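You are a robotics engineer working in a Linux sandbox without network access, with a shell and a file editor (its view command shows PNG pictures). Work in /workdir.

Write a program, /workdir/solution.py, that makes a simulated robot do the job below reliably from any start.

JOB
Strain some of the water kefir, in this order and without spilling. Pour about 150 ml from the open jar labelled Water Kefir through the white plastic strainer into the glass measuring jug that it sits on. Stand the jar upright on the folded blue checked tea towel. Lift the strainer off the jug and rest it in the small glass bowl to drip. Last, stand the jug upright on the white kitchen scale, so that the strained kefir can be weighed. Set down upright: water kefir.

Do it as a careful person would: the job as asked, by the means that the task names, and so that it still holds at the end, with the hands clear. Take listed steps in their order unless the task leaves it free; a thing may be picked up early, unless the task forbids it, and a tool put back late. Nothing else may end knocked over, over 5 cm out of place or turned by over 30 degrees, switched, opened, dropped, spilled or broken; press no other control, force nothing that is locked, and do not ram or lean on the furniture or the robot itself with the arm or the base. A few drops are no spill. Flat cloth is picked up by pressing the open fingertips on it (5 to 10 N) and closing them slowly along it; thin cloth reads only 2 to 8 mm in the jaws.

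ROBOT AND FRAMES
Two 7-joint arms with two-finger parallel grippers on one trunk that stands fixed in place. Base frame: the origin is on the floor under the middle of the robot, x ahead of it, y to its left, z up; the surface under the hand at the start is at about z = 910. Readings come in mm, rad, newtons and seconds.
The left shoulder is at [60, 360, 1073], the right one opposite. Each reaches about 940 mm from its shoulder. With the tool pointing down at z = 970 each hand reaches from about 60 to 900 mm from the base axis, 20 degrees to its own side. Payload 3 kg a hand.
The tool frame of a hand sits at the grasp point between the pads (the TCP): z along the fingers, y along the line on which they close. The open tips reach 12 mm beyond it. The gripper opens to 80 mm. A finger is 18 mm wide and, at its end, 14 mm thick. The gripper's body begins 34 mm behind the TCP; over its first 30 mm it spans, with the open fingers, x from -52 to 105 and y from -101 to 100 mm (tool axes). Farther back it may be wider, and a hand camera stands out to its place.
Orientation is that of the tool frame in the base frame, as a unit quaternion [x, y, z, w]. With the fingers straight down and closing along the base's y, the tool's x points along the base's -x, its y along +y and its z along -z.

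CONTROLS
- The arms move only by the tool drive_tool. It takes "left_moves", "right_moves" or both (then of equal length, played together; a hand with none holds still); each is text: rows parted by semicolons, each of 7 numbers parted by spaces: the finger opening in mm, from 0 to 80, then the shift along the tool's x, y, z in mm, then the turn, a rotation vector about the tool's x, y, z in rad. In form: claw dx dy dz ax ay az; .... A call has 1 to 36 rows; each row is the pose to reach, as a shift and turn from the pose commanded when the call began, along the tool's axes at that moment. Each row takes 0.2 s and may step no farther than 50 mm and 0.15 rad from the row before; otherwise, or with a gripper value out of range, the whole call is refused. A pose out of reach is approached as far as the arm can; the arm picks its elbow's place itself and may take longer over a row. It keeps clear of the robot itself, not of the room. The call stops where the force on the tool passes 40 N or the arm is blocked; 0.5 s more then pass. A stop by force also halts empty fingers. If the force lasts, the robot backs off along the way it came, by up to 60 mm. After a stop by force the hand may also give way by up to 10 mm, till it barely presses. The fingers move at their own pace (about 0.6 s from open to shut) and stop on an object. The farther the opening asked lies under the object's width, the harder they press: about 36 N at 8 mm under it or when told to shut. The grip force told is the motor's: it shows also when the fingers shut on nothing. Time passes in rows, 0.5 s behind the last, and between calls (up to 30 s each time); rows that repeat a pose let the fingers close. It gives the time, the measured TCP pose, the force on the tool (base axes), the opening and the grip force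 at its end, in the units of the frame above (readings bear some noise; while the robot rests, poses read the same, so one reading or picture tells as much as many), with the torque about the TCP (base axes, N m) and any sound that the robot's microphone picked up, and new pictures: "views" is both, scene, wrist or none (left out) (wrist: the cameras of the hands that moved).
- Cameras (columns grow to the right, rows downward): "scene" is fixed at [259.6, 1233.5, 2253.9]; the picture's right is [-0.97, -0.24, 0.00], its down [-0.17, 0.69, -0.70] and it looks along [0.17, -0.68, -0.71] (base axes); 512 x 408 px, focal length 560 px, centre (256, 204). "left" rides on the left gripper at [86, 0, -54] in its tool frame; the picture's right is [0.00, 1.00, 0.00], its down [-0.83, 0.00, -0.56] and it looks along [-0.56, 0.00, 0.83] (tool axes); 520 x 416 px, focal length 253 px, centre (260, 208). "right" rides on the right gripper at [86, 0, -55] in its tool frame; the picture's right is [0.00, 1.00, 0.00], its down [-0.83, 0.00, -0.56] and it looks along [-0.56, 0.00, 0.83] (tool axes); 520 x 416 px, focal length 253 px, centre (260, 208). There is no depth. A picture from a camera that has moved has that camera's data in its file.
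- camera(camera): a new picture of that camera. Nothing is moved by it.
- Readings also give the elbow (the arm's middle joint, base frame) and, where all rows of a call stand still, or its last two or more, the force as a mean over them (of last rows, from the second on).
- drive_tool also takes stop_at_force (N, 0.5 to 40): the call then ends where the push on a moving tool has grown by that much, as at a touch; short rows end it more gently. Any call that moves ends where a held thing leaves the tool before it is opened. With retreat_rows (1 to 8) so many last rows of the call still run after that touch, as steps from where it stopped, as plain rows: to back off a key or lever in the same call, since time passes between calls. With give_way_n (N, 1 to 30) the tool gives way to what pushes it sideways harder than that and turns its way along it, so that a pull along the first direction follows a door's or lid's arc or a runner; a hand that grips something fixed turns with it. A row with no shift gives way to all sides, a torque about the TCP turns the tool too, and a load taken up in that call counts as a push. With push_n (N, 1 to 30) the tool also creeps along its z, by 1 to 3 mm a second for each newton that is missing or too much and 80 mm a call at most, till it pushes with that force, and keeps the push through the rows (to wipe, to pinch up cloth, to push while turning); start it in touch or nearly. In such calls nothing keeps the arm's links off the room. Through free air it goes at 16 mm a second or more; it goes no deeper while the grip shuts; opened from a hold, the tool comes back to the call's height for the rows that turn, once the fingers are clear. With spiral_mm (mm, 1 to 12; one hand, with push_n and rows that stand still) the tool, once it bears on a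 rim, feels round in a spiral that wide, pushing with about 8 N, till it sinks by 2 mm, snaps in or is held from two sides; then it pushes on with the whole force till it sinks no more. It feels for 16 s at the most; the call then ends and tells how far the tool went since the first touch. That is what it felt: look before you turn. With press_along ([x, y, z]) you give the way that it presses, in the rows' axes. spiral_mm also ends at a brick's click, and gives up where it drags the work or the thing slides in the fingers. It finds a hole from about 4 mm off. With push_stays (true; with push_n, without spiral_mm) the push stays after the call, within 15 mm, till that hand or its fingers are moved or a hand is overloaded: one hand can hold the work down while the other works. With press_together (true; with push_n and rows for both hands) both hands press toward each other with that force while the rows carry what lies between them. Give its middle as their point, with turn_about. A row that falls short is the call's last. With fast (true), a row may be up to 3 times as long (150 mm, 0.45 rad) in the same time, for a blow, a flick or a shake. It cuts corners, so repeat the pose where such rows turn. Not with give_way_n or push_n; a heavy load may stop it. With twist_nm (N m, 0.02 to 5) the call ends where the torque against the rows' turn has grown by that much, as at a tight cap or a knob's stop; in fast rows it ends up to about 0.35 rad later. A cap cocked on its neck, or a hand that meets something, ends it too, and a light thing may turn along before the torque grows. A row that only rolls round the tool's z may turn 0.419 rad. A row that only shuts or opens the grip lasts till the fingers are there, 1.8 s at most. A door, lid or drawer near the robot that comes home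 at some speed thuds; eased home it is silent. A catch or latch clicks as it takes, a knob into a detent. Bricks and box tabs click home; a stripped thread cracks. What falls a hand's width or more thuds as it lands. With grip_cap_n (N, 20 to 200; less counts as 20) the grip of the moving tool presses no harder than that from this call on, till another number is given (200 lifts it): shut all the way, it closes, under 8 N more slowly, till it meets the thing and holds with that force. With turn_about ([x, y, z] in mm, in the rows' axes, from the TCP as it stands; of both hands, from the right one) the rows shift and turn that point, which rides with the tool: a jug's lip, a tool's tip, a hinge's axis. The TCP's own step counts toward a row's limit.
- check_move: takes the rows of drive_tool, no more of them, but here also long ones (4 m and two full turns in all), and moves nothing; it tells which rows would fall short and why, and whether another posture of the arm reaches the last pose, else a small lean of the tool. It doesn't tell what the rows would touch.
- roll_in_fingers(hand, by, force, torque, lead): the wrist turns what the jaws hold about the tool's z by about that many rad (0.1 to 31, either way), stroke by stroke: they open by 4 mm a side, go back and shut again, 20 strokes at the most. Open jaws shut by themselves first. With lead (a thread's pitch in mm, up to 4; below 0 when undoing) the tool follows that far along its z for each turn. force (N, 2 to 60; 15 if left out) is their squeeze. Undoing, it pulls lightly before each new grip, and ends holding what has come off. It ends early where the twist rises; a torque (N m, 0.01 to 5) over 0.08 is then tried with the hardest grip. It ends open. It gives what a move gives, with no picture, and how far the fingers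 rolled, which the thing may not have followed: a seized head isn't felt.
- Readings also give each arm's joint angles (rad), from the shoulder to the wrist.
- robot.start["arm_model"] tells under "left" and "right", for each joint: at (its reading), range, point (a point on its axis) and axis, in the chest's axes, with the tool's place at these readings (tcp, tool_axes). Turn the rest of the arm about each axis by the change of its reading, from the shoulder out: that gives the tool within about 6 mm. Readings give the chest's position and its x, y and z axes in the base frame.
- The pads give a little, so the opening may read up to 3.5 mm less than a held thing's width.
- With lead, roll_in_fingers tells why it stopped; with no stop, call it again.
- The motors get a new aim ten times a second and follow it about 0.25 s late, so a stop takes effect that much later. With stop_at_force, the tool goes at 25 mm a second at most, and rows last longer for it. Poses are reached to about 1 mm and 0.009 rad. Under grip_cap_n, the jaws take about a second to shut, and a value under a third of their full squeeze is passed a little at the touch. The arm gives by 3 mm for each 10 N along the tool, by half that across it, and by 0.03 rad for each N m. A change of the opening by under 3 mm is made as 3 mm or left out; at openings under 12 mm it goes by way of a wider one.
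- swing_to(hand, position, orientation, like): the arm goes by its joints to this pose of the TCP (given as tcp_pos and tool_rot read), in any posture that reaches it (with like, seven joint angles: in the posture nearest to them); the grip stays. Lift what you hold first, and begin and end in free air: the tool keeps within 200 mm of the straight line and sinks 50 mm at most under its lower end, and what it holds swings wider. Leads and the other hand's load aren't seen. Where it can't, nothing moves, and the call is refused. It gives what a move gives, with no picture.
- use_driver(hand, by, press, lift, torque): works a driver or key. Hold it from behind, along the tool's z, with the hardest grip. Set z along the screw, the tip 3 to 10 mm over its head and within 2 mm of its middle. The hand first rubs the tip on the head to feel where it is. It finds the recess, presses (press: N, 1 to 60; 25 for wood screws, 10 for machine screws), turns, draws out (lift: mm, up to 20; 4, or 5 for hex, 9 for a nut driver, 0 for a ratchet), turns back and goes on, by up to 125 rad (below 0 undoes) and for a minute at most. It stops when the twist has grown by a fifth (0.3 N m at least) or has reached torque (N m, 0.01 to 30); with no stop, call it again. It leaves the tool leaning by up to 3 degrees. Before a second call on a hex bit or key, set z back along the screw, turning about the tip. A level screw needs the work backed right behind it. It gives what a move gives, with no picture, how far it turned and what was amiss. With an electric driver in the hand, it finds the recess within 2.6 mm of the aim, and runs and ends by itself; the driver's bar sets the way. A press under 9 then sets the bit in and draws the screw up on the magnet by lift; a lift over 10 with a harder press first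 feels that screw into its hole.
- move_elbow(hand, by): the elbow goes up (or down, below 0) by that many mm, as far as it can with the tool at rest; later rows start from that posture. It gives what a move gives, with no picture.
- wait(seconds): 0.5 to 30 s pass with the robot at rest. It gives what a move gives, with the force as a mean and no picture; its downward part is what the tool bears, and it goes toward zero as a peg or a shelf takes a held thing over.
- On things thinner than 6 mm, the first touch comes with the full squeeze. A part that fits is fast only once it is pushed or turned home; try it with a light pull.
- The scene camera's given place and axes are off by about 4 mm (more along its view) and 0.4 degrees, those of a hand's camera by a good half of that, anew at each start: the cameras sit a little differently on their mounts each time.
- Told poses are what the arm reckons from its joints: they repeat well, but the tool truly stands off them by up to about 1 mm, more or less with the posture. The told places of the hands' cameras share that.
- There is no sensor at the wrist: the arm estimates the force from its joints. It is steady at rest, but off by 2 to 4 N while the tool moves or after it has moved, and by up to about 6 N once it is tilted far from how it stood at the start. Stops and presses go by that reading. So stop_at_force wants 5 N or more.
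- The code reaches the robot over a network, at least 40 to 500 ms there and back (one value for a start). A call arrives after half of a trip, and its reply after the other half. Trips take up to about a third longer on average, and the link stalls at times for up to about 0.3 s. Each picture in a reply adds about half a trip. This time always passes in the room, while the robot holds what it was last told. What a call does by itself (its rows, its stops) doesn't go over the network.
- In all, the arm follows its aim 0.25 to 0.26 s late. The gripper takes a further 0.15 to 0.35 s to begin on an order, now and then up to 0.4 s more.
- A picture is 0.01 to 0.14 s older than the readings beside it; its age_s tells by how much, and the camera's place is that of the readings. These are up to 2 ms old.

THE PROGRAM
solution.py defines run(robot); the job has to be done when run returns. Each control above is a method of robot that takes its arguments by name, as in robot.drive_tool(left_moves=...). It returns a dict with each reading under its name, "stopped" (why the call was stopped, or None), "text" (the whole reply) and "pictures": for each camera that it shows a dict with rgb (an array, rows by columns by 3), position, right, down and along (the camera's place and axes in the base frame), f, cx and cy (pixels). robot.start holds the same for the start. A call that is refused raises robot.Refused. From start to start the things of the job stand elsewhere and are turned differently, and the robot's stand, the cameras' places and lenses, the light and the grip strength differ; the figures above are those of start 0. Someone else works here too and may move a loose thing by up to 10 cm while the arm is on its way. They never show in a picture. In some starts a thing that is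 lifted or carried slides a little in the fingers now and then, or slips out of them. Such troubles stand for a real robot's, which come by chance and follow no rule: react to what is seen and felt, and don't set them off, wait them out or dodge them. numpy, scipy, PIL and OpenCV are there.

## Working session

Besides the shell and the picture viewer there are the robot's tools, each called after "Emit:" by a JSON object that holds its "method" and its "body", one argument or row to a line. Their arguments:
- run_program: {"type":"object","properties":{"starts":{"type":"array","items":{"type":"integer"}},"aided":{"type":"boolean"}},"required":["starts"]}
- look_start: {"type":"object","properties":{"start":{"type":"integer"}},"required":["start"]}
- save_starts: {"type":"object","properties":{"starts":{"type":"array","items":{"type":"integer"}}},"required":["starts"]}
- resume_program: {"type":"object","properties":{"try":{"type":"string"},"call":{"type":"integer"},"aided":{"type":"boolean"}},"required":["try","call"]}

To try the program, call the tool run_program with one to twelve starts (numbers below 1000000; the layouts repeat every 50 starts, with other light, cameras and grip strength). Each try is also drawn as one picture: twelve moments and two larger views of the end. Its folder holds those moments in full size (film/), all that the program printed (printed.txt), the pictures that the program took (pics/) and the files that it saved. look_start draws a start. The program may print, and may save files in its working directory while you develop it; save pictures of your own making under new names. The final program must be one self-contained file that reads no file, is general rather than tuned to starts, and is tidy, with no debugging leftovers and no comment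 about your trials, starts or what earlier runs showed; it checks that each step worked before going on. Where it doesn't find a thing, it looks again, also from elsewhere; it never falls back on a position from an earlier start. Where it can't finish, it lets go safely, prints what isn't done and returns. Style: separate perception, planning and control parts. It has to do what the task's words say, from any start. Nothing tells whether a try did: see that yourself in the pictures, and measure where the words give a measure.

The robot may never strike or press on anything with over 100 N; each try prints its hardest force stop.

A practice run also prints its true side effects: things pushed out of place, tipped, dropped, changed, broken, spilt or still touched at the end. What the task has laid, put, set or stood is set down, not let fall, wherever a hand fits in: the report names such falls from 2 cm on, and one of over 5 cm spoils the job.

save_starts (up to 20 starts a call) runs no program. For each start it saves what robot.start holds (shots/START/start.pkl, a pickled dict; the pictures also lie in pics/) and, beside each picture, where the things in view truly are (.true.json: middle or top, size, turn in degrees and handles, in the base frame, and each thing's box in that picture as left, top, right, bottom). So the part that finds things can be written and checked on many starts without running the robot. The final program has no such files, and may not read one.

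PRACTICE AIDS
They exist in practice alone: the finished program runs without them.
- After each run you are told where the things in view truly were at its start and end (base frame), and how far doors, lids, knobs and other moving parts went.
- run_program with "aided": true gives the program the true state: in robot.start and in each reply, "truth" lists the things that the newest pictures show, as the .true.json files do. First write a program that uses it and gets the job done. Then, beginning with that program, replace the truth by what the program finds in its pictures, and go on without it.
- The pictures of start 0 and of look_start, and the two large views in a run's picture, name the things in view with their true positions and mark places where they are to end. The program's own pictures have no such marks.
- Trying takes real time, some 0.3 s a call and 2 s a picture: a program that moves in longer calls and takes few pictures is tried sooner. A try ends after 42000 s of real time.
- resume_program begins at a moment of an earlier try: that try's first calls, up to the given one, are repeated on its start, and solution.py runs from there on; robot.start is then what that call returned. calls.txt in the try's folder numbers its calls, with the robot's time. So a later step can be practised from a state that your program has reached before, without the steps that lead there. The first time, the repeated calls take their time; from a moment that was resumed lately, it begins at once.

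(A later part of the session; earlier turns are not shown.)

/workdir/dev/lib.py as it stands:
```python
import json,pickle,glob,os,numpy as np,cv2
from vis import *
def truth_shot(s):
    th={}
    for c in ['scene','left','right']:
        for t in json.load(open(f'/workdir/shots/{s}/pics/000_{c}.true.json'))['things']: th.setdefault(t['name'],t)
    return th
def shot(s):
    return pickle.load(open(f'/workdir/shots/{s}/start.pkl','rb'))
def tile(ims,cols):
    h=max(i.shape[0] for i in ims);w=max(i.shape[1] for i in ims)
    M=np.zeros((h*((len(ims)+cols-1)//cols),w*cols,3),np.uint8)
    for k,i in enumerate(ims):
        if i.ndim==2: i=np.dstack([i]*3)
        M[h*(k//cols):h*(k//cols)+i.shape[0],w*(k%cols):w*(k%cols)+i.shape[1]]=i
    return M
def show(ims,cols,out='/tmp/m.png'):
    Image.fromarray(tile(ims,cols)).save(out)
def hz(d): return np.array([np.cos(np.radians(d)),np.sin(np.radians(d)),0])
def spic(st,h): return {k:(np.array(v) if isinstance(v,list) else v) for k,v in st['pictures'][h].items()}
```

```bash
cd /workdir/dev; cat src/d_control.py
```

```text
# ======================================================================================
# Control
# ======================================================================================

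class Setback(Exception):
    """A step didn't work out; it may be tried again."""


# The opening with which a thing is approached, and the widths between which it reads in the jaws.
Jaws = namedtuple("Jaws", "opening least most")
JAWS = {"jar": Jaws(80.0, 72.0, 79.6), "strainer": Jaws(48.0, 14.0, 28.0), "jug": Jaws(40.0, 2.0, 10.0)}
END_PLACES = {"jar": ("towel", 40.0), "strainer": ("bowl", 16.0), "jug": ("scale", 45.0)}   # and how near


class Hand:
    """One arm with its gripper and camera. It notes in `things` where it leaves what it held."""

    def __init__(self, robot, side, things):
        self.robot, self.side, self.things = robot, side, things
        self.natural_posture = [float(angle) for angle in robot.start[side + "_joint angles"]]
        self.opening = 80.0
        self.engaged = False                       # the fingers may be round something
        self.load = None                           # the name of the thing in the jaws
        self.grip = self.grip_width = None         # the pose and the opening with which it was taken
        self.haven = None                          # a pose at which it can be set down safely
        self._read(robot.start)
        self.pose = self.measured

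    def _read(self, reply):
        self.time = reply["t"]
        self.width = reply[self.side + "_width"]
        self.elbow = np.array(reply[self.side + "_elbow"], float)
        self.measured = Pose(np.array(reply[self.side + "_tcp_pos"], float),
                             Rotation.from_quat(reply[self.side + "_tool_rot"]).as_matrix())

    def _rows(self, poses):
        rows = [[self.opening, *(self.pose.rot.T @ (pose.pos - self.pose.pos)), *spin_between(self.pose, pose)]
                for pose in poses]
        return {self.side + "_moves": "; ".join(" ".join(f"{v:.4f}" for v in row) for row in rows)}

    def _part_with_load(self):
        name, self.load = self.load, None
        self.opening = JAWS[name].opening
        thing, spin = self.things[name], self.pose.rot @ self.grip.rot.T
        self.things[name] = Found(self.pose.pos + spin @ (thing.pos - self.grip.pos),
                                  thing.yaw + azimuth_of(spin[:, 0]), thing.score)
        return name

    def can_reach(self, poses):
        return "fall short" not in self.robot.check_move(**self._rows(poses))["text"]

    def any_reachable(self, ways, poses):
        """The first of these ways whose poses(way) are in reach, or None."""
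        return next((way for way in ways if self.can_reach(poses(way))), None)

    def first_reachable(self, ways, purpose, poses):
        way = self.any_reachable(ways, poses)
        if way is None:
            raise Setback(f"the {self.side} hand finds no way to {purpose}")
        return way

    def follow(self, poses, **options):
        """Go through these poses, one a row. True if stop_at_force ended the move."""
        for first in range(0, len(poses), 36):
            part = poses[first:first + 36]
            reply = self.robot.drive_tool(**self._rows(part), **options)
            self._read(reply)
            stopped = reply["stopped"]
            short = np.linalg.norm(self.measured.pos - part[-1].pos) > 12.0
            self.pose = self.measured if stopped or short else part[-1]
            if self.load and ("left the tool" in (stopped or "") or self.width < JAWS[self.load].least):
                raise Setback(f"the {self._part_with_load()} slipped out of the fingers")
            if stopped and "stop_at_force" in options:
                return True
            if stopped or short:
                raise Setback(f"the {self.side} hand was held up: {stopped or 'out of reach'}")
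        return False

    def move(self, *goals, speed=220.0, rest=0):
        """Go in straight lines from goal to goal, and stay at the last for `rest` rows."""
        legs = zip((self.pose, *goals), goals)
        self.follow([pose for leg in legs for pose in paced(leg, speed)] + [goals[-1]] * rest)

    def glide(self, way):
        """Go along a way with a glass, without a halt."""
        self.follow(paced([self.pose, *way], 140.0))

    def feel_towards(self, goal, step, force):
        """Go straight to the goal in rows of `step` mm; True if a touch ended that."""
        count = max(1, int(np.ceil(np.linalg.norm(goal.pos - self.pose.pos) / step)))
        return self.follow([between(self.pose, goal, (row + 1) / count) for row in range(count)], stop_at_force=force)

    def reach_in(self, goal):
        self.engaged = True
        if self.feel_towards(goal, 5.0, 12.0):
            raise Setback(f"the {self.side} hand met something on its way")

    def grasp(self, name):
        self.opening = 0.0
        self.follow([self.pose] * 5)
        if not JAWS[name].least <= self.width <= JAWS[name].most:
            self.opening = JAWS[name].opening
            raise Setback(f"the jaws read {self.width:.0f} mm, which isn't the {name}")
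        self.load, self.grip, self.grip_width, self.haven = name, self.pose, self.width, self.pose

    def is_forced_open(self):
        return self.width > self.grip_width + 0.7

    def path_to(self, goal, obstacles, floor=COUNTER):
        return carry_path(self.pose, goal, feet_in_hand(self.load, self.things[self.load], self.grip), obstacles, floor)

    def set_down(self, place):
        """Lower the load until it stands, which is at about this pose, and let go of it."""
        light = self.load == "strainer"            # too light to be felt as it comes to rest
        if not self.feel_towards(shifted(place, (0.0 if light else -10.0) * UP), 1.5, 6.0) and not light:
            raise Setback(f"nothing bears the {self.load} where it should stand")
        self._part_with_load()
        self.follow([self.pose] * 5)

    def put_back(self):
        if self.load:
            above = shifted(self.haven, HOVER * UP)
            if distance(self.pose.pos, above.pos) > 10.0:
                z = max(self.pose.pos[2], above.pos[2]) + 10.0
                self.move(Pose(at_height(self.pose.pos, z), self.pose.rot), Pose(at_height(above.pos, z), above.rot),
                          speed=120.0)
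            self.set_down(self.haven)

    def let_down(self):
        """Set the load down right where it is."""
        if self.load:
            over_counter = self.things[self.load].pos[2] - COUNTER - HEIGHTS[self.load]
            self.set_down(Pose(at_height(self.pose.pos, self.grip.pos[2] - over_counter), self.pose.rot))

    def withdraw(self):
        """Open, slide the fingers off whatever is between them and rise into free air."""
        if self.engaged:
            self.engaged = False
            self.follow([self.pose] * 4)
            self.move(backed_off(self.pose, 45.0), speed=50.0)
        if self.pose.pos[2] < FREE_HEIGHT - 10.0:
            ways = list(ways_up(self.side, self.pose))
            self.move(*(self.any_reachable(ways, list) or ways[-1]))

    def park(self):
        """Go aside, if possible in the arm's natural posture."""
        if self.load:
            raise Setback(f"the {self.side} hand still holds the {self.load}")
        self.withdraw()
        goal = park_pose(self.side)
        if np.linalg.norm(goal.pos - self.pose.pos) > 5.0:
            try:
                self._read(self.robot.swing_to(hand=self.side, position=goal.pos.tolist(), like=self.natural_posture,
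                                               orientation=Rotation.from_matrix(goal.rot).as_quat().tolist()))
                self.pose = self.measured
            except self.robot.Refused:
                self.move(goal)

    def look(self):
        return View(self.robot.camera(camera=self.side)["pictures"][self.side])

    def look_from(self, poses):
        views = []
        for pose in poses:
            self.move(pose, rest=1)
            views.append(self.look())
        return views


class Job:
    """The steps. Each looks for its things anew, so that it can be begun again after a setback."""

    def __init__(self, robot):
        self.robot = robot
        self.things = {}
        self.left, self.right = Hand(robot, "left", self.things), Hand(robot, "right", self.things)
        self.survey_shifts = cycle((0.0, 60.0, -50.0))
        self.first_sag = None                      # of the jar's rim, when the fingers had just shut
        self.empty_jug = None                      # a side view from before the pour
        self.poured = 0.0
        self.brim = None                           # the tilt at which the jar runs over

    def other(self, hand):
        return self.left if hand is self.right else self.right

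    def obstacles(self, *names):
        return [circle for name in names for circle in footprint(name, self.things[name])]

    # ---- Looking ------------------------------------------------------------------------

    def survey(self, names=("jar", "strainer", "bowl", "towel", "scale")):
        """Look over the whole counter, and from other places too while something is missing."""
        views = []
        for shift in islice(self.survey_shifts, 3):
            for hand in (self.left, self.right):
                self.other(hand).park()
                hand.withdraw()
                views += hand.look_from(pose for pose in survey_poses(hand.side, shift) if hand.can_reach([pose]))
            found = {name: find(name, views, WORK_AREA) for name in names}
            self.things.update({name: thing for name, thing in found.items() if thing})
            names = [name for name in names if not found[name]]
            if not names:
                return
        raise Setback("can't find the " + ", the ".join(names))

    def close_look(self, name, hand):
        """Two views down on where a thing was last seen, by this hand or else by the other."""
        for looker in (hand, self.other(hand)):
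            self.other(looker).park()
            looker.withdraw()
            for poses in close_views(looker.side, self.things[name].pos, SEARCHES[name].range):
                if looker.can_reach(poses):
                    views = looker.look_from(poses)
                    self.other(hand).park()
                    return views
        raise Setback(f"neither hand can get a close look at the {name}")

    def locate(self, name, hand):
        """Find a thing from close by, wherever it is by now, and return it with those views."""
        for _ in range(4):
            expected = self.things[name].pos
            views = self.close_look(name, hand)
            found = find(name, views, area_around(expected, 120.0))
            if not found:
                self.survey([name])
                continue
            self.things[name] = found
            if distance(found.pos, expected) < 25.0:
                return found, views
        raise Setback(f"can't make out the {name}")

    def confirm(self, name, hand):
        if not is_still_there(name, hand.look(), self.things[name]):
            raise Setback(f"the {name} isn't where it was")

    def has_moved(self, name, carrier, goal, back, height):
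        """Let the free hand see whether the place for a carried thing has been moved, and where to."""
        watcher, known = self.other(carrier), self.things[name]
        taken = np.vstack([arm_spine(pose, carrier.elbow) for pose in (carrier.pose, goal)])
        ways = watch_poses(watcher.side, known.pos, back, height, taken)
        for poses in islice(filter(watcher.can_reach, ways), 3):
            found = find(name, watcher.look_from(poses), area_around(known.pos, 120.0))
            if found:
                moved = distance(found.pos, known.pos) > MOVED
                self.things[name] = found if moved else known
                return moved
        return False

    # ---- Bringing a thing to its end place ------------------------------------------------

    def hover_over(self, name, carrier, fly, back, height):
        """Let fly(place) bring the load over the place, again if that has been moved. Returns its result."""
        for _ in range(3):
            goal = fly(self.things[name])
            if not self.has_moved(name, carrier, goal, back, height):
                return goal
        raise Setback(f"the {name} keeps moving")

    def is_placed(self, name):
        thing, (place, near) = self.things.get(name), END_PLACES[name]
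        return (thing is not None and distance(thing.pos, self.things[place].pos) < near
                and abs(thing.pos[2] - SEARCHES[name].heights[-1]) < 12.0)

    def bring(self, name, hand, carry):
        """Carry a thing to its end place, unless it is there already, and see that it is there."""
        if hand.load or not self.is_placed(name):
            carry(hand)
        self.locate(name, hand)
        if not self.is_placed(name):
            raise Setback(f"the {name} doesn't sit well on the {END_PLACES[name][0]}")

    # ---- The jar ------------------------------------------------------------------------

    def pick_jar(self, azimuth, onward=()):
        hand = self.right
        rim = self.locate("jar", hand)[0].pos
        azimuth = hand.first_reachable(around(azimuth, 120.0), "take the jar",
                                       lambda way: [*neck_approach(rim, way), *onward])
        hover, short, grip = neck_approach(rim, azimuth)
        hand.opening = JAWS["jar"].opening
        hand.move(hover, rest=1)
        self.confirm("jar", hand)
        hand.reach_in(short)
        view = hand.look()
        neck = find_neck(view, rim)
        if neck.score < LEAST_NECK_SCORE or distance(neck.pos, rim) > 10.0:
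            raise Setback("the jar's neck isn't before the fingers")
        lag = hand.pose.pos - hand.measured.pos
        across = short.rot[:, 1]
        correction = lag + (neck_off_centre(view, neck.pos, hand.measured) - lag @ across) * across
        short, grip = shifted(short, correction), shifted(grip, correction)
        hand.move(short, grip, speed=30.0)
        hand.grasp("jar")
        self.first_sag = rim_sag(hand.look(), rim_in_grip(hand.measured))
        hand.move(shifted(grip, 28.0 * UP), speed=35.0)
        self.check_jar_grip()

    def check_jar_grip(self):
        """The neck is short, so a jar that has slid is to be set down and taken anew."""
        sag = rim_sag(self.right.look(), rim_in_grip(self.right.measured))
        if sag is not None and sag - (self.first_sag or 0.0) > 4.5:
            raise Setback("the jar has slid in the fingers")

    def jar_path(self, goal):
        return self.right.path_to(goal, self.obstacles("jug", "strainer", "bowl", "scale", "towel"))

    def plan_pour(self):
        strainer, views = self.locate("strainer", self.right)
        rim = strainer.pos - STRAINER_ABOVE_RIM * UP
        self.things["jug"] = Found(rim, find_jug_handle(views, rim), strainer.score)
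        for plan in pours(strainer.pos, self.obstacles("jug", "strainer", "bowl", "scale", "towel")):
            if self.right.can_reach(plan.whole_sweep()) and self.left.can_reach(plan.prop_approach):
                return plan
        raise Setback("there is no way to pour that both hands reach")

    def level(self, plan):
        return read_level(self.left.look(), self.empty_jug, plan.strainer)

    def calm_level(self, plan):
        readings = []
        for seconds in (1.5, 0.5, 0.5):
            self.robot.wait(seconds=seconds)
            readings.append(self.level(plan))
        return float(np.median(readings))

    def has_enough(self):
        return self.poured > TARGET_ML - CLOSE_ENOUGH_ML

    def tip_until_seen(self, plan, tilt):
        """Tip the jar on from this tilt until kefir shows in the jug, then back. Returns the tilts, one a row."""
        holder = self.right
        times, tilts = [holder.time], [tilt]
        while True:
            enough = self.level(plan) > 1.2 * self.poured or tilts[-1] >= plan.steepest
            goal = tilts[-1] - TILT_BACK if enough else min(tilts[-1] + TILT_STEP, plan.steepest)
            holder.follow([plan.holder((tilts[-1] + goal) / 2), plan.holder(goal)])
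            times += [holder.time - 2 * ROW_SECONDS, holder.time]
            tilts += [tilts[-1], goal]
            if enough:
                return list(np.interp(np.arange(times[0], times[-1] + ROW_SECONDS, ROW_SECONDS), times, tilts))

    def dose(self, plan):
        """Pour a first part, learn from it at which tilt the jar runs over, and dip it for the rest."""
        holder, tilts = self.right, [FIRST_TILT]
        try:
            holder.follow(plan.tipping(0.0, FIRST_TILT, 3.0))
            for _ in range(6):
                if self.has_enough() or max(tilts) >= plan.steepest:
                    break
                if self.brim is None:
                    tilts += self.tip_until_seen(plan, tilts[-1])
                else:
                    tilts = dip(tilts[-1], self.brim, TARGET_ML - self.poured, plan.steepest)
                    holder.follow([plan.holder(tilt) for tilt in tilts])
                gained = max(self.calm_level(plan) - self.poured, 0.0)
                self.poured += gained
                if self.poured > 0.0:
                    self.brim = brim_after(tilts, max(gained, 2.0))
        finally:
            holder.follow(plan.tipping(plan.tilt_of(holder.pose), 0.0, 3.0))

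    def pour(self):
        if self.has_enough():
            return
        holder, prop = self.right, self.left
        plan = self.plan_pour()
        self.pick_jar(plan.grip_azimuth, plan.whole_sweep())
        holder.glide([*self.jar_path(plan.holder(0.0)), plan.holder(0.0)])
        self.confirm("strainer", holder)
        holder.haven = neck_grip(at_height(plan.rim, COUNTER + JAR_HEIGHT), plan.grip_azimuth)
        prop.opening = 0.0
        prop.move(*plan.prop_approach[:2])
        self.check_jar_grip()
        prop.engaged = True
        prop.move(plan.prop_approach[2], speed=30.0, rest=1)
        if self.empty_jug:
            self.poured = self.calm_level(plan)
        else:
            self.empty_jug = prop.look()
        self.dose(plan)
        prop.withdraw()

    def carry_jar(self, hand):
        def fly(towel):
            rim = towel.pos + JAR_HEIGHT * UP
            azimuth = hand.first_reachable(
                around(azimuth_of(hand.pose.rot[:, 2]), 165.0), "stand the jar on the towel",
                lambda way: [*self.jar_path(neck_grip(rim, way)), neck_grip(rim - 10.0 * UP, way),
                             backed_off(neck_grip(rim, way), 130.0)])
            place = neck_grip(rim, azimuth)
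            hand.glide([*self.jar_path(place), shifted(place, HOVER * UP)])
            return place

        if hand.load:
            self.check_jar_grip()
        else:
            self.locate("towel", hand)
            self.pick_jar(0.0)
        hand.set_down(self.hover_over("towel", hand, fly, 600.0, 450.0))

    # ---- The strainer -------------------------------------------------------------------

    def pick_strainer(self, hand, hold):
        strainer = self.things["strainer"]
        look, near, grip = approach(handle_grip(strainer.pos, strainer.yaw, hold))
        hand.opening = JAWS["strainer"].opening
        hand.move(look, rest=1)
        self.confirm("strainer", hand)
        hand.move(near, speed=120.0)
        hand.reach_in(grip)
        hand.grasp("strainer")

    def strainer_hold(self, hand):
        """The first way in which this hand reaches the strainer's handle, or None."""
        strainer, _ = self.locate("strainer", hand)
        return hand.any_reachable(CARRYING_HOLDS, lambda way: [
            *approach(handle_grip(strainer.pos, strainer.yaw, way)),
            handle_grip(strainer.pos + 42.0 * UP, strainer.yaw, way)])

    def swing_handle(self, hand, towards):
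        """Turn the strainer in the jug, so that the other hand reaches its handle."""
        strainer, _ = self.locate("strainer", hand)
        hold, angle = hand.first_reachable(
            handle_swings(strainer, towards), "turn the strainer",
            lambda way: approach(swing_path(strainer, *way)[0]) + swing_path(strainer, *way)
            + approach(swing_path(strainer, *way)[-1])[::-1])
        self.pick_strainer(hand, hold)
        path = swing_path(strainer, hold, angle)
        hand.move(shifted(path[0], 5.0 * UP), speed=30.0)
        hand.follow([shifted(pose, 5.0 * UP) for pose in path])
        hand.haven = path[-1]
        hand.set_down(path[-1])

    def carry_strainer(self, hand):
        def fly(bowl):
            yaw = hand.first_reachable(
                handle_yaws_in_bowl(bowl.pos, self.obstacles("jug", "scale", "jar")), "rest the strainer in the bowl",
                lambda way: [grip_over_bowl(bowl.pos, way, hold, 125.0),
                             *approach(grip_over_bowl(bowl.pos, way, hold))[::-1]])
            hand.move(grip_over_bowl(bowl.pos, yaw, hold, 125.0), speed=180.0)
            return grip_over_bowl(bowl.pos, yaw, hold)

        if distance(self.things["strainer"].pos, self.things["bowl"].pos) > BOWL_RADIUS + STRAINER_RADIUS:
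            self.locate("bowl", hand)
        for _ in range(4):
            hold = self.strainer_hold(hand)
            if hold:
                break
            self.swing_handle(self.other(hand), outwards(hand.side, self.things["strainer"].pos) + 180.0)
        else:
            raise Setback("the strainer's handle is out of reach")
        self.pick_strainer(hand, hold)
        hand.move(shifted(hand.pose, 42.0 * UP), speed=40.0)
        hand.move(backed_off(hand.pose, 25.0), speed=80.0)
        place = self.hover_over("bowl", hand, fly, 290.0, 280.0)
        hand.move(shifted(place, 25.0 * UP), speed=80.0)
        hand.set_down(place)

    # ---- The jug ------------------------------------------------------------------------

    def jug_pinch(self, hands):
        """The first of these hands that reaches the jug's wall, with the azimuth and the sense of its pinch."""
        for hand in hands:
            jug, _ = self.locate("jug", hand)
            pinch = hand.any_reachable(rim_grips(hand.side, jug), lambda way: [
                *approach(rim_grip(jug.pos, *way)), rim_grip(jug.pos + 80.0 * UP, *way)])
            if pinch:
                return (hand, *pinch)
        raise Setback("the jug is out of reach")

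    def pick_jug(self, hand, azimuth, sense):
        look, near, grip = approach(rim_grip(self.things["jug"].pos, azimuth, sense))
        hand.opening = JAWS["jug"].opening
        hand.move(look, rest=1)
        self.confirm("jug", hand)
        hand.move(near, speed=120.0)
        hand.reach_in(grip)
        hand.grasp("jug")
        hand.move(shifted(grip, 28.0 * UP), speed=35.0)
        if hand.is_forced_open():
            raise Setback("the jug has slid in the fingers")

    def carry_jug(self, nearer):
        """A jug that slides is caught by its thick rim and hangs lower. That is felt for at the scale's edge."""
        obstacles = self.obstacles("strainer", "jar")

        def sag():
            return SLID_JUG_SAG if hand.is_forced_open() else 0.0

        def fly(scale):
            rim = pan_of(scale) + JUG_HEIGHT * UP
            place = hand.first_reachable(
                [rim_grip(rim, azimuth + spin, sense) for spin in jug_spins(rim, self.things["jug"].yaw, obstacles)],
                "stand the jug on the scale",
                lambda way: [*hand.path_to(way, obstacles, scale.pos[2]), way, backed_off(way, 140.0)])
            way = [*hand.path_to(place, obstacles, scale.pos[2]), shifted(place, HOVER * UP)]
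            for _, stretch in groupby(way, lambda pose: np.digitize(distance(pose.pos, place.pos), (130, 165, 200))):
                hand.glide([shifted(pose, sag() * UP) for pose in stretch])
            return place

        self.locate("scale", nearer)
        hand, azimuth, sense = self.jug_pinch((nearer, self.other(nearer)))
        self.pick_jug(hand, azimuth, sense)
        hand.set_down(self.hover_over("scale", hand, fly, 330.0, 400.0))

    # ---- Setbacks -----------------------------------------------------------------------

    def try_to(self, action):
        try:
            action()
            return True
        except (Setback, self.robot.Refused) as why:
            print("Setback:", why)
            return False

    def clear_hands(self):
        """Set down whatever is held, if possible at the last place known to be safe, and park both hands."""
        done = []
        for hand in sorted((self.left, self.right), key=lambda hand: hand.load is not None):
            if not self.try_to(hand.put_back):
                self.try_to(hand.let_down)
            done.append(self.try_to(hand.park) or self.try_to(hand.park))
        return all(done)

    def attempt(self, step):
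        for _ in range(8):
            if self.try_to(step):
                return True
            if not self.clear_hands():
                break
        return False


def run(robot):
    job = Job(robot)
    steps = [("find the things", job.survey),
             ("pour the kefir through the strainer", job.pour),
             ("stand the jar on the towel", lambda: job.bring("jar", job.right, job.carry_jar)),
             ("rest the strainer in the bowl", lambda: job.bring("strainer", job.left, job.carry_strainer)),
             ("stand the jug on the scale", lambda: job.bring("jug", job.left, job.carry_jug))]
    not_done = [name for name, _ in dropwhile(lambda step: job.attempt(step[1]), steps)]
    if not job.clear_hands():
        not_done.append("take the hands clear")
    if abs(job.poured - TARGET_ML) > 0.2 * TARGET_ML:
        not_done.append(f"get about {TARGET_ML:.0f} ml into the jug")
    print(f"The jug holds about {job.poured:.0f} ml.", "Not done: " + "; ".join(not_done) if not_done else "Done.")
```

```bash
cd /workdir; ls; ls -d */*43* 2>/dev/null; cat dev/t25.py; cat dev/t24.py; cat dev/mock.py
```

```text
__pycache__
dev
pics
runs
shots
solution.py
start0
runs/023_start43
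runs/024_start43
from mock import *
from logs import G
g=G()
for J in ((800,-100),(800,0),(800,50),(800,100),(850,-50),(850,0),(750,150)):
    m=Mock(1); S=np.array([*J,1013.]); F=g['Found']; job=g['Job'](m)
    job.things.update(jug=F(S-[0,0,7],60,1),strainer=F(S,-40,1))
    ob=job.obstacles('jug','strainer')
    job.right.move(job.right.any_reachable(g['close_views']('right',S,260),list)[1]); job.left.park()
    out=[]
    for az in range(-100,41,8):
        p=g['Pour'](S,az); 
        top=max([t for t in (0,60,72,78,82,86) if job.right.can_reach(p.tipping(0,t,20))],default=-1)
        out.append('%d:%s%d%s'%(az,'' if p.gap(ob)>8 else 'x',top,'L' if job.left.can_reach(p.prop_approach) else '-'))
    print(J,' '.join(out))
from mock import *
import mock
from multiprocessing import Pool
def one(a):
    n,d=a
    init=Mock.__init__
    def i2(s,n,jit=None):
        init(s,n); D=np.array([*d,0.])
        for k in s.T: s.T[k][0]=s.T[k][0]+D
        s.fixed={k:(v[0]+D,v[1]) for k,v in s.fixed.items()}; s.wall+=d[0]
    Mock.__init__=i2
    r=play(n); Mock.__init__=init
    return '%s %s'%(d,r)
if __name__=='__main__':
    A=[(1,(0,50)),(1,(0,100)),(1,(0,150)),(2,(-50,0)),(12,(50,0)),(13,(50,0)),(14,(0,-50)),(10,(50,0)),(5,(0,-50)),(8,(0,-50)),(19,(0,50)),(24,(0,50)),(10,(0,50)),(6,(-50,0))]
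    with Pool(2) as P:
        for r in P.imap(one,A): print(r[:420],flush=True)
import sys,pickle,traceback,numpy as np
from lib import truth_shot,shot,hz
from scipy.spatial.transform import Rotation as Rot
def rodr(a,t):
    K=np.array([[0,-a[2],a[1]],[a[2],0,-a[0]],[-a[1],a[0],0]]); return np.eye(3)+np.sin(t)*K+(1-np.cos(t))*K@K
def logR(R):
    v=np.array([R[2,1]-R[1,2],R[0,2]-R[2,0],R[1,0]-R[0,1]])/2; s=np.linalg.norm(v); c=(np.trace(R)-1)/2
    if s<1e-6: return v if c>0 else Rot.from_matrix(R).as_rotvec()
    return v/s*np.arctan2(s,c)
class Arm:
    def __init__(s,start,hand):
        m=start['arm_model'][hand]; s.at=np.array(m['at']); s.rng=np.array(m['range']); s.pt=np.array(m['point']); s.ax=np.array([np.array(a)/np.linalg.norm(a) for a in m['axis']])
        s.tcp=np.array(m['tcp']); s.R0=Rot.from_matrix(np.array(m['tool_axes']).T).as_matrix()
        s.cp=np.array(start['chest position']); s.cR=Rot.from_matrix(np.array(start['chest axes']).T).as_matrix()
    def fk(s,q):
        R=s.cR.copy(); t=s.cp.copy(); P=[];A=[]
        for i in range(7):
            P.append(R@s.pt[i]+t);A.append(R@s.ax[i]); Ri=rodr(s.ax[i],q[i]-s.at[i])
            t=t+R@(s.pt[i]-Ri@s.pt[i]); R=R@Ri
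        return R@s.tcp+t,R@s.R0,np.array(P),np.array(A)
    def ik(s,p,R,q0,n=40,null=.05):
        q=np.array(q0,float); lo,hi=s.rng[:,0]+.04,s.rng[:,1]-.04; lo[3]=.42; mid=(lo+hi)/2
        for it in range(n):
            p1,R1,P,A=s.fk(q); e=np.r_[(p-p1)/300,logR(R@R1.T)]
            if np.linalg.norm(e)<2e-3 and it: return q,True
            J=np.vstack([np.cross(A,p1-P).T/300,A.T]); free=np.ones(7)
            for _ in range(3):
                Jf=J*free; Ji=Jf.T@np.linalg.inv(Jf@Jf.T+3e-4*np.eye(6)); dq=Ji@e
                if it<2:
                    x=(q-mid)/((hi-lo)/2); dq+=(np.eye(7)-Ji@Jf)@(free*(-null*3*x**7-null*np.array([0,0,.3*q[2],0,0,0,0])))
                bad=((q>=hi-1e-6)&(dq>0))|((q<=lo+1e-6)&(dq<0))
                if not bad.any(): break
                free=free*~bad
            q=np.clip(q+dq*min(1,0.25/max(1e-9,np.abs(dq).max())),lo,hi)
        return q,False
def spheres(arm,q,w):
    p,R,P,A=arm.fk(q); S=[]
    def cap(a,b,r,n,tag):
        for x in np.linspace(a,b,n): S.append((*x,r,tag))
    j7=p-R[:,2]*210
    cap(P[1]-[0,0,200],P[1],80,3,0);cap(P[1],P[3],70,5,0);cap(P[3],P[5],62,7,1);cap(P[5],j7,58,2,2);cap(j7-R[:,2]*40,p-R[:,2]*130,50,3,2)
    for z in(-56,-85):
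        cap(p+R@[0,-80,z],p+R@[0,80,z],23,7,3)
    S.append((*(p+R@[86,0,-54]),20,4));S.append((*(p+R@[-38,0,-52]),18,3))
    for sg in(-1,1): cap(p+R@[0,sg*(w/2+7),4],p+R@[0,sg*(w/2+14),-30],9,3,5)
    return np.array(S)
TAGS=['upper','fore','wrist','body','cam','finger']
class Refused(Exception): pass
class Mock:
    Refused=Refused
    def __init__(s,n,jit=None):
        s.start=shot(n); th=truth_shot(n); s.arm={h:Arm(s.start,h) for h in('left','right')}
        s.q={h:np.array(s.start[h+'_joint angles']) for h in s.arm}; s.cmd={h:s.arm[h].fk(s.q[h])[:2] for h in s.arm}; s.w={h:80. for h in s.arm}
        j=np.array(th['glass measuring jug']['centre'])*[1,1,0]; c=lambda n,z:np.r_[th[n]['centre'][:2],z]
        S=j-17*hz(60)+[2.3,-2.2,0]
        s.T={'jar':[c('water kefir jar',1078),0],'jug':[j-17*hz(60)+[0,0,1006],60],'strainer':[S+[0,0,1013],-40],'bowl':[c('small glass bowl',969),0],'towel':[c('folded tea towel',927),0],'scale':[j+[-338,246,928],90]}
        s.fixed={'sugarjar':(j+[182,346,1082],47),'sugarbowl':(j+[192,476,1004],40),'kettle':(j+[62,675,1135],85),'kettlehandle':(j+[62,590,1110],40),'timer':(j+[-148,626,945],31),'bottles':(j+[190,-500,1170],60),'funnel':(j+[40,-560,1010],55)}
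        s.wall=j[0]+235; s.held={}; s.t=0; s.worst={}; s.calls=0; s.ml=0; s.minq={}
        if jit is not None:
            for k in jit: 
                s.T[k][0]=s.T[k][0]+jit[k]
    def reply(s,**k):
        r=dict(t=s.t,stopped=None,text='',pictures={'left':None,'right':None}); s.calls+=1
        for h in s.arm:
            p,R=s.arm[h].fk(s.q[h])[:2]; r[h+'_tcp_pos']=p; r[h+'_tool_rot']=Rot.from_matrix(R).as_quat(); r[h+'_width']=s.w[h]; r[h+'_joint angles']=s.q[h]; r[h+'_force']=[0,0,0]; r[h+'_elbow']=s.arm[h].fk(s.q[h])[2][3]
        r.update(k); return r
    def parse(s,k):
        h='left' if 'left_moves' in k else 'right'; rows=[[float(v) for v in r.split()] for r in k[h+'_moves'].split(';')]; p0,R0=s.cmd[h]
        if len(rows)>36: raise Refused('rows')
        return h,[(r[0],p0+R0@r[1:4],R0@Rot.from_rotvec(r[4:]).as_matrix()) for r in rows]
    def check_move(s,**k):
        h,rows=s.parse(k); q=s.q[h]; p0,R0=s.cmd[h]
        for w,p,R in rows:
            rv=logR(R0.T@R); n=int(max(np.linalg.norm(p-p0)/50,np.linalg.norm(rv)/.15))+1
            for i in range(1,n+1):
                q,ok=s.arm[h].ik(p0+(p-p0)*i/n,R0@Rot.from_rotvec(rv*i/n).as_matrix(),q)
                if not ok: return dict(text='would fall short',stopped=None)
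            p0,R0=p,R
        return dict(text='every row is in reach',stopped=None)
    def note(s,key,d):
        if d<s.worst.get(key,(1e9,))[0]:
            fr=[f.name for f in traceback.extract_stack() if 'final' in f.filename and f.name not in('follow','move','run','attempt','<lambda>')]
            s.worst[key]=(d,'>'.join(fr))
    def collide(s,h):
        A=spheres(s.arm[h],s.q[h],s.w[h]); o='left' if h=='right' else 'right'; B=spheres(s.arm[o],s.q[o],s.w[o])
        D=np.linalg.norm(A[:,None,:3]-B[None,:,:3],axis=2)-A[:,None,3]-B[None,:,3]; s.note('arm-arm',D.min()-25)
        A=A[3:]; T=s.T; cyl={k:(v[0],v[1],910) for k,v in s.fixed.items()}
        for n,r,ht in(('jar',47,168),('jug',61,96),('bowl',55,59),('towel',100,17),('scale',105,18)): cyl[n]=(T[n][0],r,T[n][0][2]-ht)
        cyl['jughandle']=(T['jug'][0]+88*hz(T['jug'][1]),22,T['jug'][0][2]-80)
        for r in(0,): cyl['strainer']=(T['strainer'][0],52,T['strainer'][0][2]-35)
        for r in(80,110,150): cyl['strainerh%d'%r]=(T['strainer'][0]+r*hz(T['strainer'][1]),17,T['strainer'][0][2]-8)
        cyl['counter']=(np.array([1200,0,910]),1000,0)
        held=s.held.get(h)
        for n,(c,r,b) in cyl.items():
            dh=np.hypot(A[:,0]-c[0],A[:,1]-c[1])-r; dz=np.maximum(A[:,2]-c[2],b-A[:,2]); d=np.where((dh>0)&(dz>0),np.hypot(dh,dz),np.maximum(dh,dz))-A[:,3]
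            if n=='jar' and any(v[0]=='jar' for v in s.held.values()): continue
            if n.startswith(('jar','jug','strainer')): d=np.where(A[:,4]==5,99,d)
            i=d.argmin(); s.note(h[0]+TAGS[int(A[i,4])]+'-'+n.rstrip('0123456789'),d[i])
            if held:
                hn=held[0]
                for m,(c2,r2,b2) in cyl.items():
                    if m.startswith(hn) and not n.startswith((hn,'counter')) and (hn,n) not in(('jar','towel'),('jug','scale'),('strainer','bowl'),('strainer','jug'),('strainer','jughandle')) and not(hn=='jar' and abs(s.tilt)>3):
                        dh=np.hypot(*(c-c2)[:2])-r-r2; dz=max(b2-c[2],b-c2[2]); s.note('held '+hn+'-'+n.rstrip('0123456789'),np.hypot(dh,dz) if dh>0 and dz>0 else max(dh,dz))
        s.note(h[0]+'-wall',(s.wall-A[:,0]-A[:,3]).min())
        if held:
            c=T[held[0]][0]; s.note('held-otherarm',(np.linalg.norm(B[:,:3]-c,axis=1)-B[:,3]).min()-70+(99 if held[0]=='jar' and s.w[o]<1 else 0))
    tilt=0
    def drive_tool(s,stop_at_force=None,views=None,**k):
        h,rows=s.parse(k); p0,R0=s.cmd[h]; stopped=None
        for w,p,R in rows:
            if np.linalg.norm(p-p0)>50.01 or np.linalg.norm(logR(R0.T@R))>.1501: raise Refused('step')
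            p0,R0=p,R
        for i,(w,p,R) in enumerate(rows):
            s.q[h],ok=s.arm[h].ik(p,R,s.q[h]); s.cmd[h]=(p,R); s.t+=.2
            if not ok: s.note('REACH',-np.linalg.norm(s.arm[h].fk(s.q[h])[0]-p))
            if w<1 and h not in s.held:
                s.w[h]=0
                for n,wd,c,tol in(('jar',78,s.T['jar'][0],9),('strainer',20,s.T['strainer'][0]+80*hz(s.T['strainer'][1]),15),('jug',5.5,s.T['jug'][0],66)):
                    if np.linalg.norm(c-p)<tol and not any(v[0]==n for v in s.held.values()): s.held[h]=(n,R.T@(s.T[n][0]-p),R.T@hz(s.T[n][1]),R.T@[0,0,1]); s.w[h]=wd; break
            elif w>=1: s.held.pop(h,None); s.w[h]=w
            if h in s.held:
                n,a,b,up=s.held[h]; v=R@b; s.T[n]=[p+R@a,np.degrees(np.arctan2(v[1],v[0]))]; s.tilt=np.degrees(np.arccos(min(1,(R@up)[2])))
                if n=='jar': s.ml=max(s.ml,(s.tilt-69)*16)
                base=s.T[n][0][2]-{'jar':168,'jug':96,'strainer':35}[n]; sup=max([910]+[s.T[m][0][2] for m in('towel','scale') if np.linalg.norm((s.T[m][0]-s.T[n][0])[:2])<90])
                if stop_at_force and base<sup-1: stopped='touch'; break
            if i%2==0 or i==len(rows)-1: s.collide(h)
        s.t+=.7; return s.reply(stopped=stopped)
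    def swing_to(s,hand,position,orientation,like=None):
        R=Rot.from_quat(orientation).as_matrix(); q,ok=s.arm[hand].ik(np.array(position),R,like,200)
        if not ok: raise Refused('swing')
        q0=s.q[hand]
        for a in np.linspace(0,1,10): s.q[hand]=q0+a*(q-q0); s.collide(hand)
        s.cmd[hand]=(np.array(position),R); s.t+=3; return s.reply()
    def camera(s,camera): s.t+=.2; s.calls+=1; return dict(pictures={camera:s.cmd[camera]})
    def wait(s,seconds): s.t+=seconds; return s.reply()
def play(n,jit=None,verbose=False):
    G={}; exec(compile(open('/workdir/dev/final.py').read(),'final.py','exec'),G); m=Mock(n,jit); out=[]
    G['print']=lambda *a:out.append(' '.join(str(np.round(x,1)) if isinstance(x,float) else str(x) for x in a))
    exec(open('/workdir/dev/mock_stubs.py').read(),{'G':G,'m':m,'np':np})
    try: G['run'](m)
    except Exception as e: out.append('EXC %r %s'%(e,[(f.name,f.lineno) for f in traceback.extract_tb(e.__traceback__)][2:]))
    bad={k:(int(v[0]),v[1]) for k,v in m.worst.items() if v[0]<(LIM if not k.endswith(('-jar','-jug','-strainer','-strainerh')) or 'held' in k else 0)}
    bad={k:v for k,v in bad.items() if not(k=='arm-arm' and v[0]>-4) and not (k.endswith(('cam-strainer','cam-bowl','lcam-jug')) and ('strainer' in v[1] or 'withdraw' in v[1]))}
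    T=m.T; ok=[np.linalg.norm((T['jar'][0]-T['towel'][0])[:2])<20,np.linalg.norm((T['strainer'][0]-T['bowl'][0])[:2])<8,np.linalg.norm((T['jug'][0]-T['scale'][0])[:2])<30]
    return '%d %ds %dc ml%d %s %s %s'%(n,m.t,m.calls,m.ml,''.join('YN'[not o] for o in ok),[o for o in out if verbose or not (o.startswith(('touch','poured','Done','XX')) or o.endswith('Done.'))],bad)
LIM=12
if __name__=='__main__':
    from multiprocessing import Pool
    ns=[int(a) for a in sys.argv[1:]] or range(30)
    with Pool(2) as P:
        for r in P.imap(play,ns): print(r,flush=True)
```

```bash
cd /workdir/dev; cat src/a_common.py; cat src/z_harness.py; cat mk.sh; cat x_reach.py
```

```text
"""Strain about 150 ml of water kefir and put the jar, the strainer and the jug in their places.

The jar is wider than the jaws, so the right hand takes it by the neck. To pour, it tips the jar
over the closed fingertips of the left hand, whose camera reads the level in the jug meanwhile.
Lengths are in mm and angles in degrees; a pose is a position and a rotation matrix (base frame).
"""
from collections import namedtuple
from itertools import combinations, cycle, dropwhile, groupby, islice

import cv2
import numpy as np
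from scipy.ndimage import gaussian_filter1d, maximum_filter
from scipy.optimize import minimize
from scipy.spatial.transform import Rotation

# ======================================================================================
# The things of the job, and geometry
# ======================================================================================

COUNTER = 910.0
WORK_AREA = (170.0, 920.0, -620.0, 620.0)          # x from, x to, y from, y to
TARGET_ML = 150.0

JAR_RADIUS, JAR_HEIGHT, JAR_NECK_RADIUS = 47.0, 168.0, 39.3
JUG_RADIUS, JUG_HEIGHT, JUG_HANDLE_REACH = 61.0, 96.0, 108.0
BOWL_RADIUS, BOWL_HEIGHT = 54.0, 59.0
STRAINER_RADIUS, STRAINER_TAB_REACH, STRAINER_REACH = 50.0, 61.0, 168.0
STRAINER_ABOVE_RIM = 7.0                           # its top, over the rim that it rests on
TOWEL_SIDE, TOWEL_HEIGHT = 161.0, 17.0
SCALE_LENGTH, SCALE_WIDTH, SCALE_HEIGHT = 220.0, 170.0, 18.0
PAN_OFFSET = 18.0                                  # from the scale's middle, away from the display
HEIGHTS = {"jar": JAR_HEIGHT, "jug": JUG_HEIGHT, "strainer": 36.0}

UP = np.array([0.0, 0.0, 1.0])
FINGERS_DOWN = np.diag([-1.0, 1.0, -1.0])

Pose = namedtuple("Pose", "pos rot")
Found = namedtuple("Found", "pos yaw score")       # pos is the middle of the thing's top


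def heading(azimuth):
    """The level unit vector of this azimuth."""
    angle = np.radians(azimuth)
    return np.array([np.cos(angle), np.sin(angle), 0.0])


def headings(azimuths):
    return np.array([heading(azimuth) for azimuth in azimuths])


def azimuth_of(vector):
    return float(np.degrees(np.arctan2(vector[1], vector[0])))


def angle_between(first, second):
    return abs((first - second + 180.0) % 360.0 - 180.0)


def distance(first, second):
    """Distance as seen from above."""
    return float(np.hypot(first[0] - second[0], first[1] - second[1]))


def at_height(point, z):
    return np.array([point[0], point[1], z], float)


def turn(axis, angle):
    return Rotation.from_rotvec(np.asarray(axis, float) * np.radians(angle)).as_matrix()


def leaned(azimuth, lean):
    """Fingers pointing towards azimuth, `lean` off straight down, with the camera behind them."""
    return turn(UP, azimuth) @ turn([0, 1, 0], -lean) @ FINGERS_DOWN


def shifted(pose, shift):
    return Pose(pose.pos + shift, pose.rot)


def backed_off(pose, length):
    return shifted(pose, -length * pose.rot[:, 2])


def spin_between(start, end):
    return Rotation.from_matrix(start.rot.T @ end.rot).as_rotvec()


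def between(start, end, part):
    return Pose(start.pos + part * (end.pos - start.pos),
                start.rot @ Rotation.from_rotvec(part * spin_between(start, end)).as_matrix())


# ---------------------------------------------------------------- practice harness
import pickle, traceback
USE_TRUTH = True
LOG=[]; KNOWN={}
NAMES={'jar':'water kefir jar','bowl':'small glass bowl','jug':'glass measuring jug','strainer':'white plastic strainer','towel':'folded tea towel','scale':'kitchen scale'}
class Spy:
    def __init__(s,r): s.r=r; s.start=r.start; s.Refused=r.Refused; s.upd(r.start); s.t=0
    def upd(s,rep,n=None,k=None):
        for t in rep.get('truth') or []: KNOWN[t['name']]=t
        s.t=rep.get('t',getattr(s,'t',0))
        if rep.get('stopped'): LOG.append(dict(call='stop',t=s.t,text=rep['stopped']))
        if n in('drive_tool','swing_to','wait'): LOG.append(dict(call='read',n=n,by=[f.name for f in traceback.extract_stack()][-8:-2],**{a:b for a,b in rep.items() if a not in('pictures','truth')}))
        return rep
    def __getattr__(s,n):
        f=getattr(s.r,n)
        return lambda **k: s.upd(f(**k),n,k)
_vi=View.__init__
def _init(self,p):
    _vi(self,p); self.key=int(np.asarray(p['rgb'],np.int64).sum())
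View.__init__=_init
def true_of(name):
    t=KNOWN.get(NAMES[name])
    if not t: return None
    c=np.array(t['centre'],float); y=t.get('yaw',0)
    if name=='strainer': c-=53.5*heading(y)
    if name=='jug': c-=17*heading(y)
    if name=='scale': y+=90
    return c,y
_find=find
def find(name,views,area,heights=None):
    r=_find(name,views,area); tr=true_of(name); by=traceback.extract_stack()[-2].name
    LOG.append(dict(call=name,keys=[v.key for v in views],area=area,heights=heights,res=r and tuple(r),truth=tr,t=SPY.t,by={'has_moved':'watch','<dictcomp>':'survey'}.get(by,by),raw=KNOWN.get(NAMES[name])))
    if USE_TRUTH and tr:
        z=tr[0][2]+{'jar':84,'bowl':30,'jug':48,'strainer':17,'towel':9,'scale':9}[name]
        return Found(at_height(tr[0],min(SEARCHES[name].heights,key=lambda h:abs(h-z))),tr[1],1.0)
    return r
_rl=read_level
def read_level(v,e,c):
    r=_rl(v,e,c); LOG.append(dict(call='level',keys=[v.key,e.key],centre=c,res=r,t=SPY.t,jar=KNOWN.get(NAMES['jar']),hand=tuple(JOB.right.pose),by=traceback.extract_stack()[-3].name)); return r
_fn=find_neck
def find_neck(v,e,*a,**k):
    r=_fn(v,e,*a,**k); LOG.append(dict(call='neck',keys=[v.key],expected=e,res=tuple(r),truth=true_of('jar'),t=SPY.t,hand=tuple(JOB.right.measured),cmd=tuple(JOB.right.pose),by=traceback.extract_stack()[-2].name)); return r
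def note(what,hand):
    if not KNOWN or not hand.load: return
    name=hand.load; v=hand.look()
    t=KNOWN.get(NAMES[name]); rel=t and np.round(hand.measured.rot.T@(np.array(t['centre'])-hand.measured.pos),1)
    LOG.append(dict(call='note',what=what,name=name,keys=[v.key],rel=rel,truth=t,w=hand.width,hand=tuple(hand.measured),cmd=tuple(hand.pose),t=SPY.t))
def wrap(cls,n,before,after,hand):
    f=getattr(cls,n)
    def g(self,*a,**k):
        if before: note(before,hand(self))
        r=f(self,*a,**k)
        if after: note(after,hand(self))
        return r
    setattr(cls,n,g)
wrap(Hand,'grasp',None,'closed',lambda s:s); wrap(Hand,'set_down','over',None,lambda s:s); wrap(Job,'dose','propped','back',lambda s:s.right)
_ji=Job.__init__
def _jinit(self,r):
    global JOB
    _ji(self,r); JOB=self
Job.__init__=_jinit
_run=run
def run(robot):
    global SPY
    SPY=Spy(robot)
    try: _run(SPY)
    except Exception as e: print('EXC',SPY.t,repr(e),[(f.name,f.lineno) for f in traceback.extract_tb(e.__traceback__)][2:])
    finally: pickle.dump(LOG,open('log.pkl','wb'))
#!/bin/sh
cd /workdir/dev/src
cat a_common.py b_perception.py b2_things.py c_planning.py d_control.py > ../final.py
case "$1" in
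 final) cp ../final.py /workdir/solution.py;;
 truth) cat ../final.py z_harness.py > /workdir/solution.py;;
 log) (cat ../final.py; sed 's/^USE_TRUTH = True/USE_TRUTH = False/' z_harness.py) > /workdir/solution.py;;
esac
python3 -m py_compile /workdir/solution.py

def run(robot):
    job=Job(robot); R,L=job.right,job.left; L.park()
    S0=np.array([800.,-1.,1013.])
    R.move(R.any_reachable(close_views('right',S0,260.),list)[1])
    seen=set()
    def ok(h,poses):
        t=robot.check_move(**h._rows(poses))['text']
        if 'fall short' in t and len(seen)<3 and h.side+str(len(poses)) not in seen: seen.add(h.side+str(len(poses))); print('   TEXT',h.side,t[:420])
        return 'fall short' not in t
    for S in (S0,S0+[0,50,0]):
        for az in (-72,-64,-60,-56,-52,-48,-44):
            p=Pour(S,az,86.); top=next((t for t in (86,80,74) if ok(R,p.tipping(0,t,20))),0)
            res=[]
            for off in (62,54):
                rot=leaned(az-off,70.); prop=Pose(p.pivot-rot@np.array([-9.,-13.,12.]),rot); inw=-heading(outwards('left',prop.pos))
                res.append(''.join('-Y'[ok(L,w)] for w in ([shifted(backed_off(prop,50),150*UP),backed_off(prop,30),prop],[shifted(backed_off(prop,30),120*UP+60*inw),backed_off(prop,20),prop])))
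            print(S[:2],az,'holder',top,'prop',res)
```

```bash
cd /workdir/runs; ls 023_start43 023_start43/pics | head -50; cat 023_start43/printed.txt | head; sed -n 1,90p 023_start43/calls.txt | cut -c1-220; cat 024_start43/printed.txt | cut -c1-400
```

```text
023_start43:
calls.txt
film
film.png
pics
printed.txt
solution.py

023_start43/pics:
000_left.json
000_left.png
000_right.json
000_right.png
000_scene.json
000_scene.png
005_left.json
005_left.png
008_left.json
008_left.png
012_left.json
012_left.png
015_left.json
015_left.png
020_right.json
020_right.png
024_right.json
024_right.png
027_right.json
027_right.png
031_right.json
031_right.png
045_right.json
045_right.png
047_right.json
047_right.png
112_right.json
112_right.png
114_right.json
114_right.png
179_right.json
179_right.png
181_right.json
181_right.png
246_right.json
246_right.png
248_right.json
248_right.png
312_right.json
312_right.png
315_right.json
Setback: there is no way to pour that both hands reach
Setback: there is no way to pour that both hands reach
Setback: there is no way to pour that both hands reach
Setback: there is no way to pour that both hands reach
Setback: there is no way to pour that both hands reach
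Setback: there is no way to pour that both hands reach
Setback: there is no way to pour that both hands reach
Setback: there is no way to pour that both hands reach
The jug holds about 0 ml. Not done: pour the kefir through the strainer; stand the jar on the towel; rest the strainer in the bowl; stand the jug on the scale; get about 150 ml into the jug
1 2.1 s swing_to
2 2.4 s check_move
3 6.1 s drive_tool
4 6.4 s camera
5 6.8 s check_move
6 9.7 s drive_tool
7 10.0 s camera
8 10.4 s check_move
9 12.0 s drive_tool
10 12.2 s camera
11 12.6 s check_move
12 15.2 s drive_tool
13 15.4 s camera
14 18.2 s swing_to
15 18.5 s check_move
16 22.4 s drive_tool
17 22.7 s camera
18 23.1 s check_move
19 26.0 s drive_tool
20 26.3 s camera
21 26.7 s check_move
22 28.3 s drive_tool
23 28.5 s camera
24 28.9 s check_move
25 31.4 s drive_tool
26 31.7 s camera
27 36.5 s check_move
28 36.8 s check_move
29 37.0 s check_move
30 37.3 s check_move
31 37.5 s check_move
32 37.8 s check_move
33 38.0 s check_move
34 38.3 s check_move
35 38.5 s check_move
36 38.8 s check_move
37 42.8 s drive_tool
38 43.0 s camera
39 44.8 s drive_tool
40 45.0 s camera
41 45.9 s check_move
42 46.1 s check_move
43 46.4 s check_move
44 46.6 s check_move
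45 46.9 s check_move
46 47.2 s check_move
47 47.4 s check_move
48 47.7 s check_move
49 47.9 s check_move
50 48.2 s check_move
51 48.4 s check_move
52 48.7 s check_move
53 48.9 s check_move
54 49.2 s check_move
55 49.5 s check_move
56 49.7 s check_move
57 50.0 s check_move
58 50.2 s check_move
59 50.5 s check_move
60 50.7 s check_move
61 51.0 s check_move
62 51.2 s check_move
63 51.5 s check_move
64 51.7 s check_move
65 52.0 s check_move
66 52.2 s check_move
67 52.5 s check_move
68 52.7 s check_move
69 53.0 s check_move
70 53.2 s check_move
71 53.5 s check_move
72 53.7 s check_move
73 54.0 s check_move
74 54.2 s check_move
75 54.5 s check_move
76 54.7 s check_move
77 55.0 s check_move
78 55.2 s check_move
79 55.4 s check_move
80 55.7 s check_move
81 55.9 s check_move
82 56.2 s check_move
83 56.4 s check_move
84 56.7 s check_move
85 57.0 s check_move
86 57.4 s check_move
87 57.6 s check_move
88 57.9 s check_move
89 61.2 s swing_to
90 61.5 s check_move
   TEXT left left hand would fall short: row 1, 2, 3 (row 1: the arm is stretched; short by 147.0 mm and 0.559 rad; no clear posture reaches the last pose from here)
[800.  -1.] -72 holder 86 prop ['--', '--']
[800.  -1.] -64 holder 86 prop ['--', '--']
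[800.  -1.] -60 holder 86 prop ['--', '--']
[800.  -1.] -56 holder 86 prop ['--', '-Y']
[800.  -1.] -52 holder 86 prop ['--', 'YY']
[800.  -1.] -48 holder 86 prop ['-Y', 'YY']
[800.  -1.] -44 holder 86 prop ['YY', 'YY']
   TEXT right right hand would fall short: row 1, 2 (row 1: the arm is stretched; short by 53.0 mm and 0.262 rad; another posture of the arm reaches the last pose)
   TEXT right right hand would fall short: row 1, 2 (row 1: the arm is stretched; short by 51.0 mm and 0.244 rad; another posture of the arm reaches the last pose)
[800.  49.] -72 holder 0 prop ['--', '--']
[800.  49.] -64 holder 74 prop ['--', '--']
[800.  49.] -60 holder 86 prop ['--', '--']
[800.  49.] -56 holder 86 prop ['--', '-Y']
[800.  49.] -52 holder 86 prop ['--', '-Y']
[800.  49.] -48 holder 86 prop ['-Y', 'YY']
[800.  49.] -44 holder 0 prop ['YY', 'YY']
```

Emit:
{"method": "save_starts", "body": {
  "starts": [43]
}}

```text
shots/43: start.pkl, pics/000_scene.true.json, pics/000_right.true.json, pics/000_left.true.json
```

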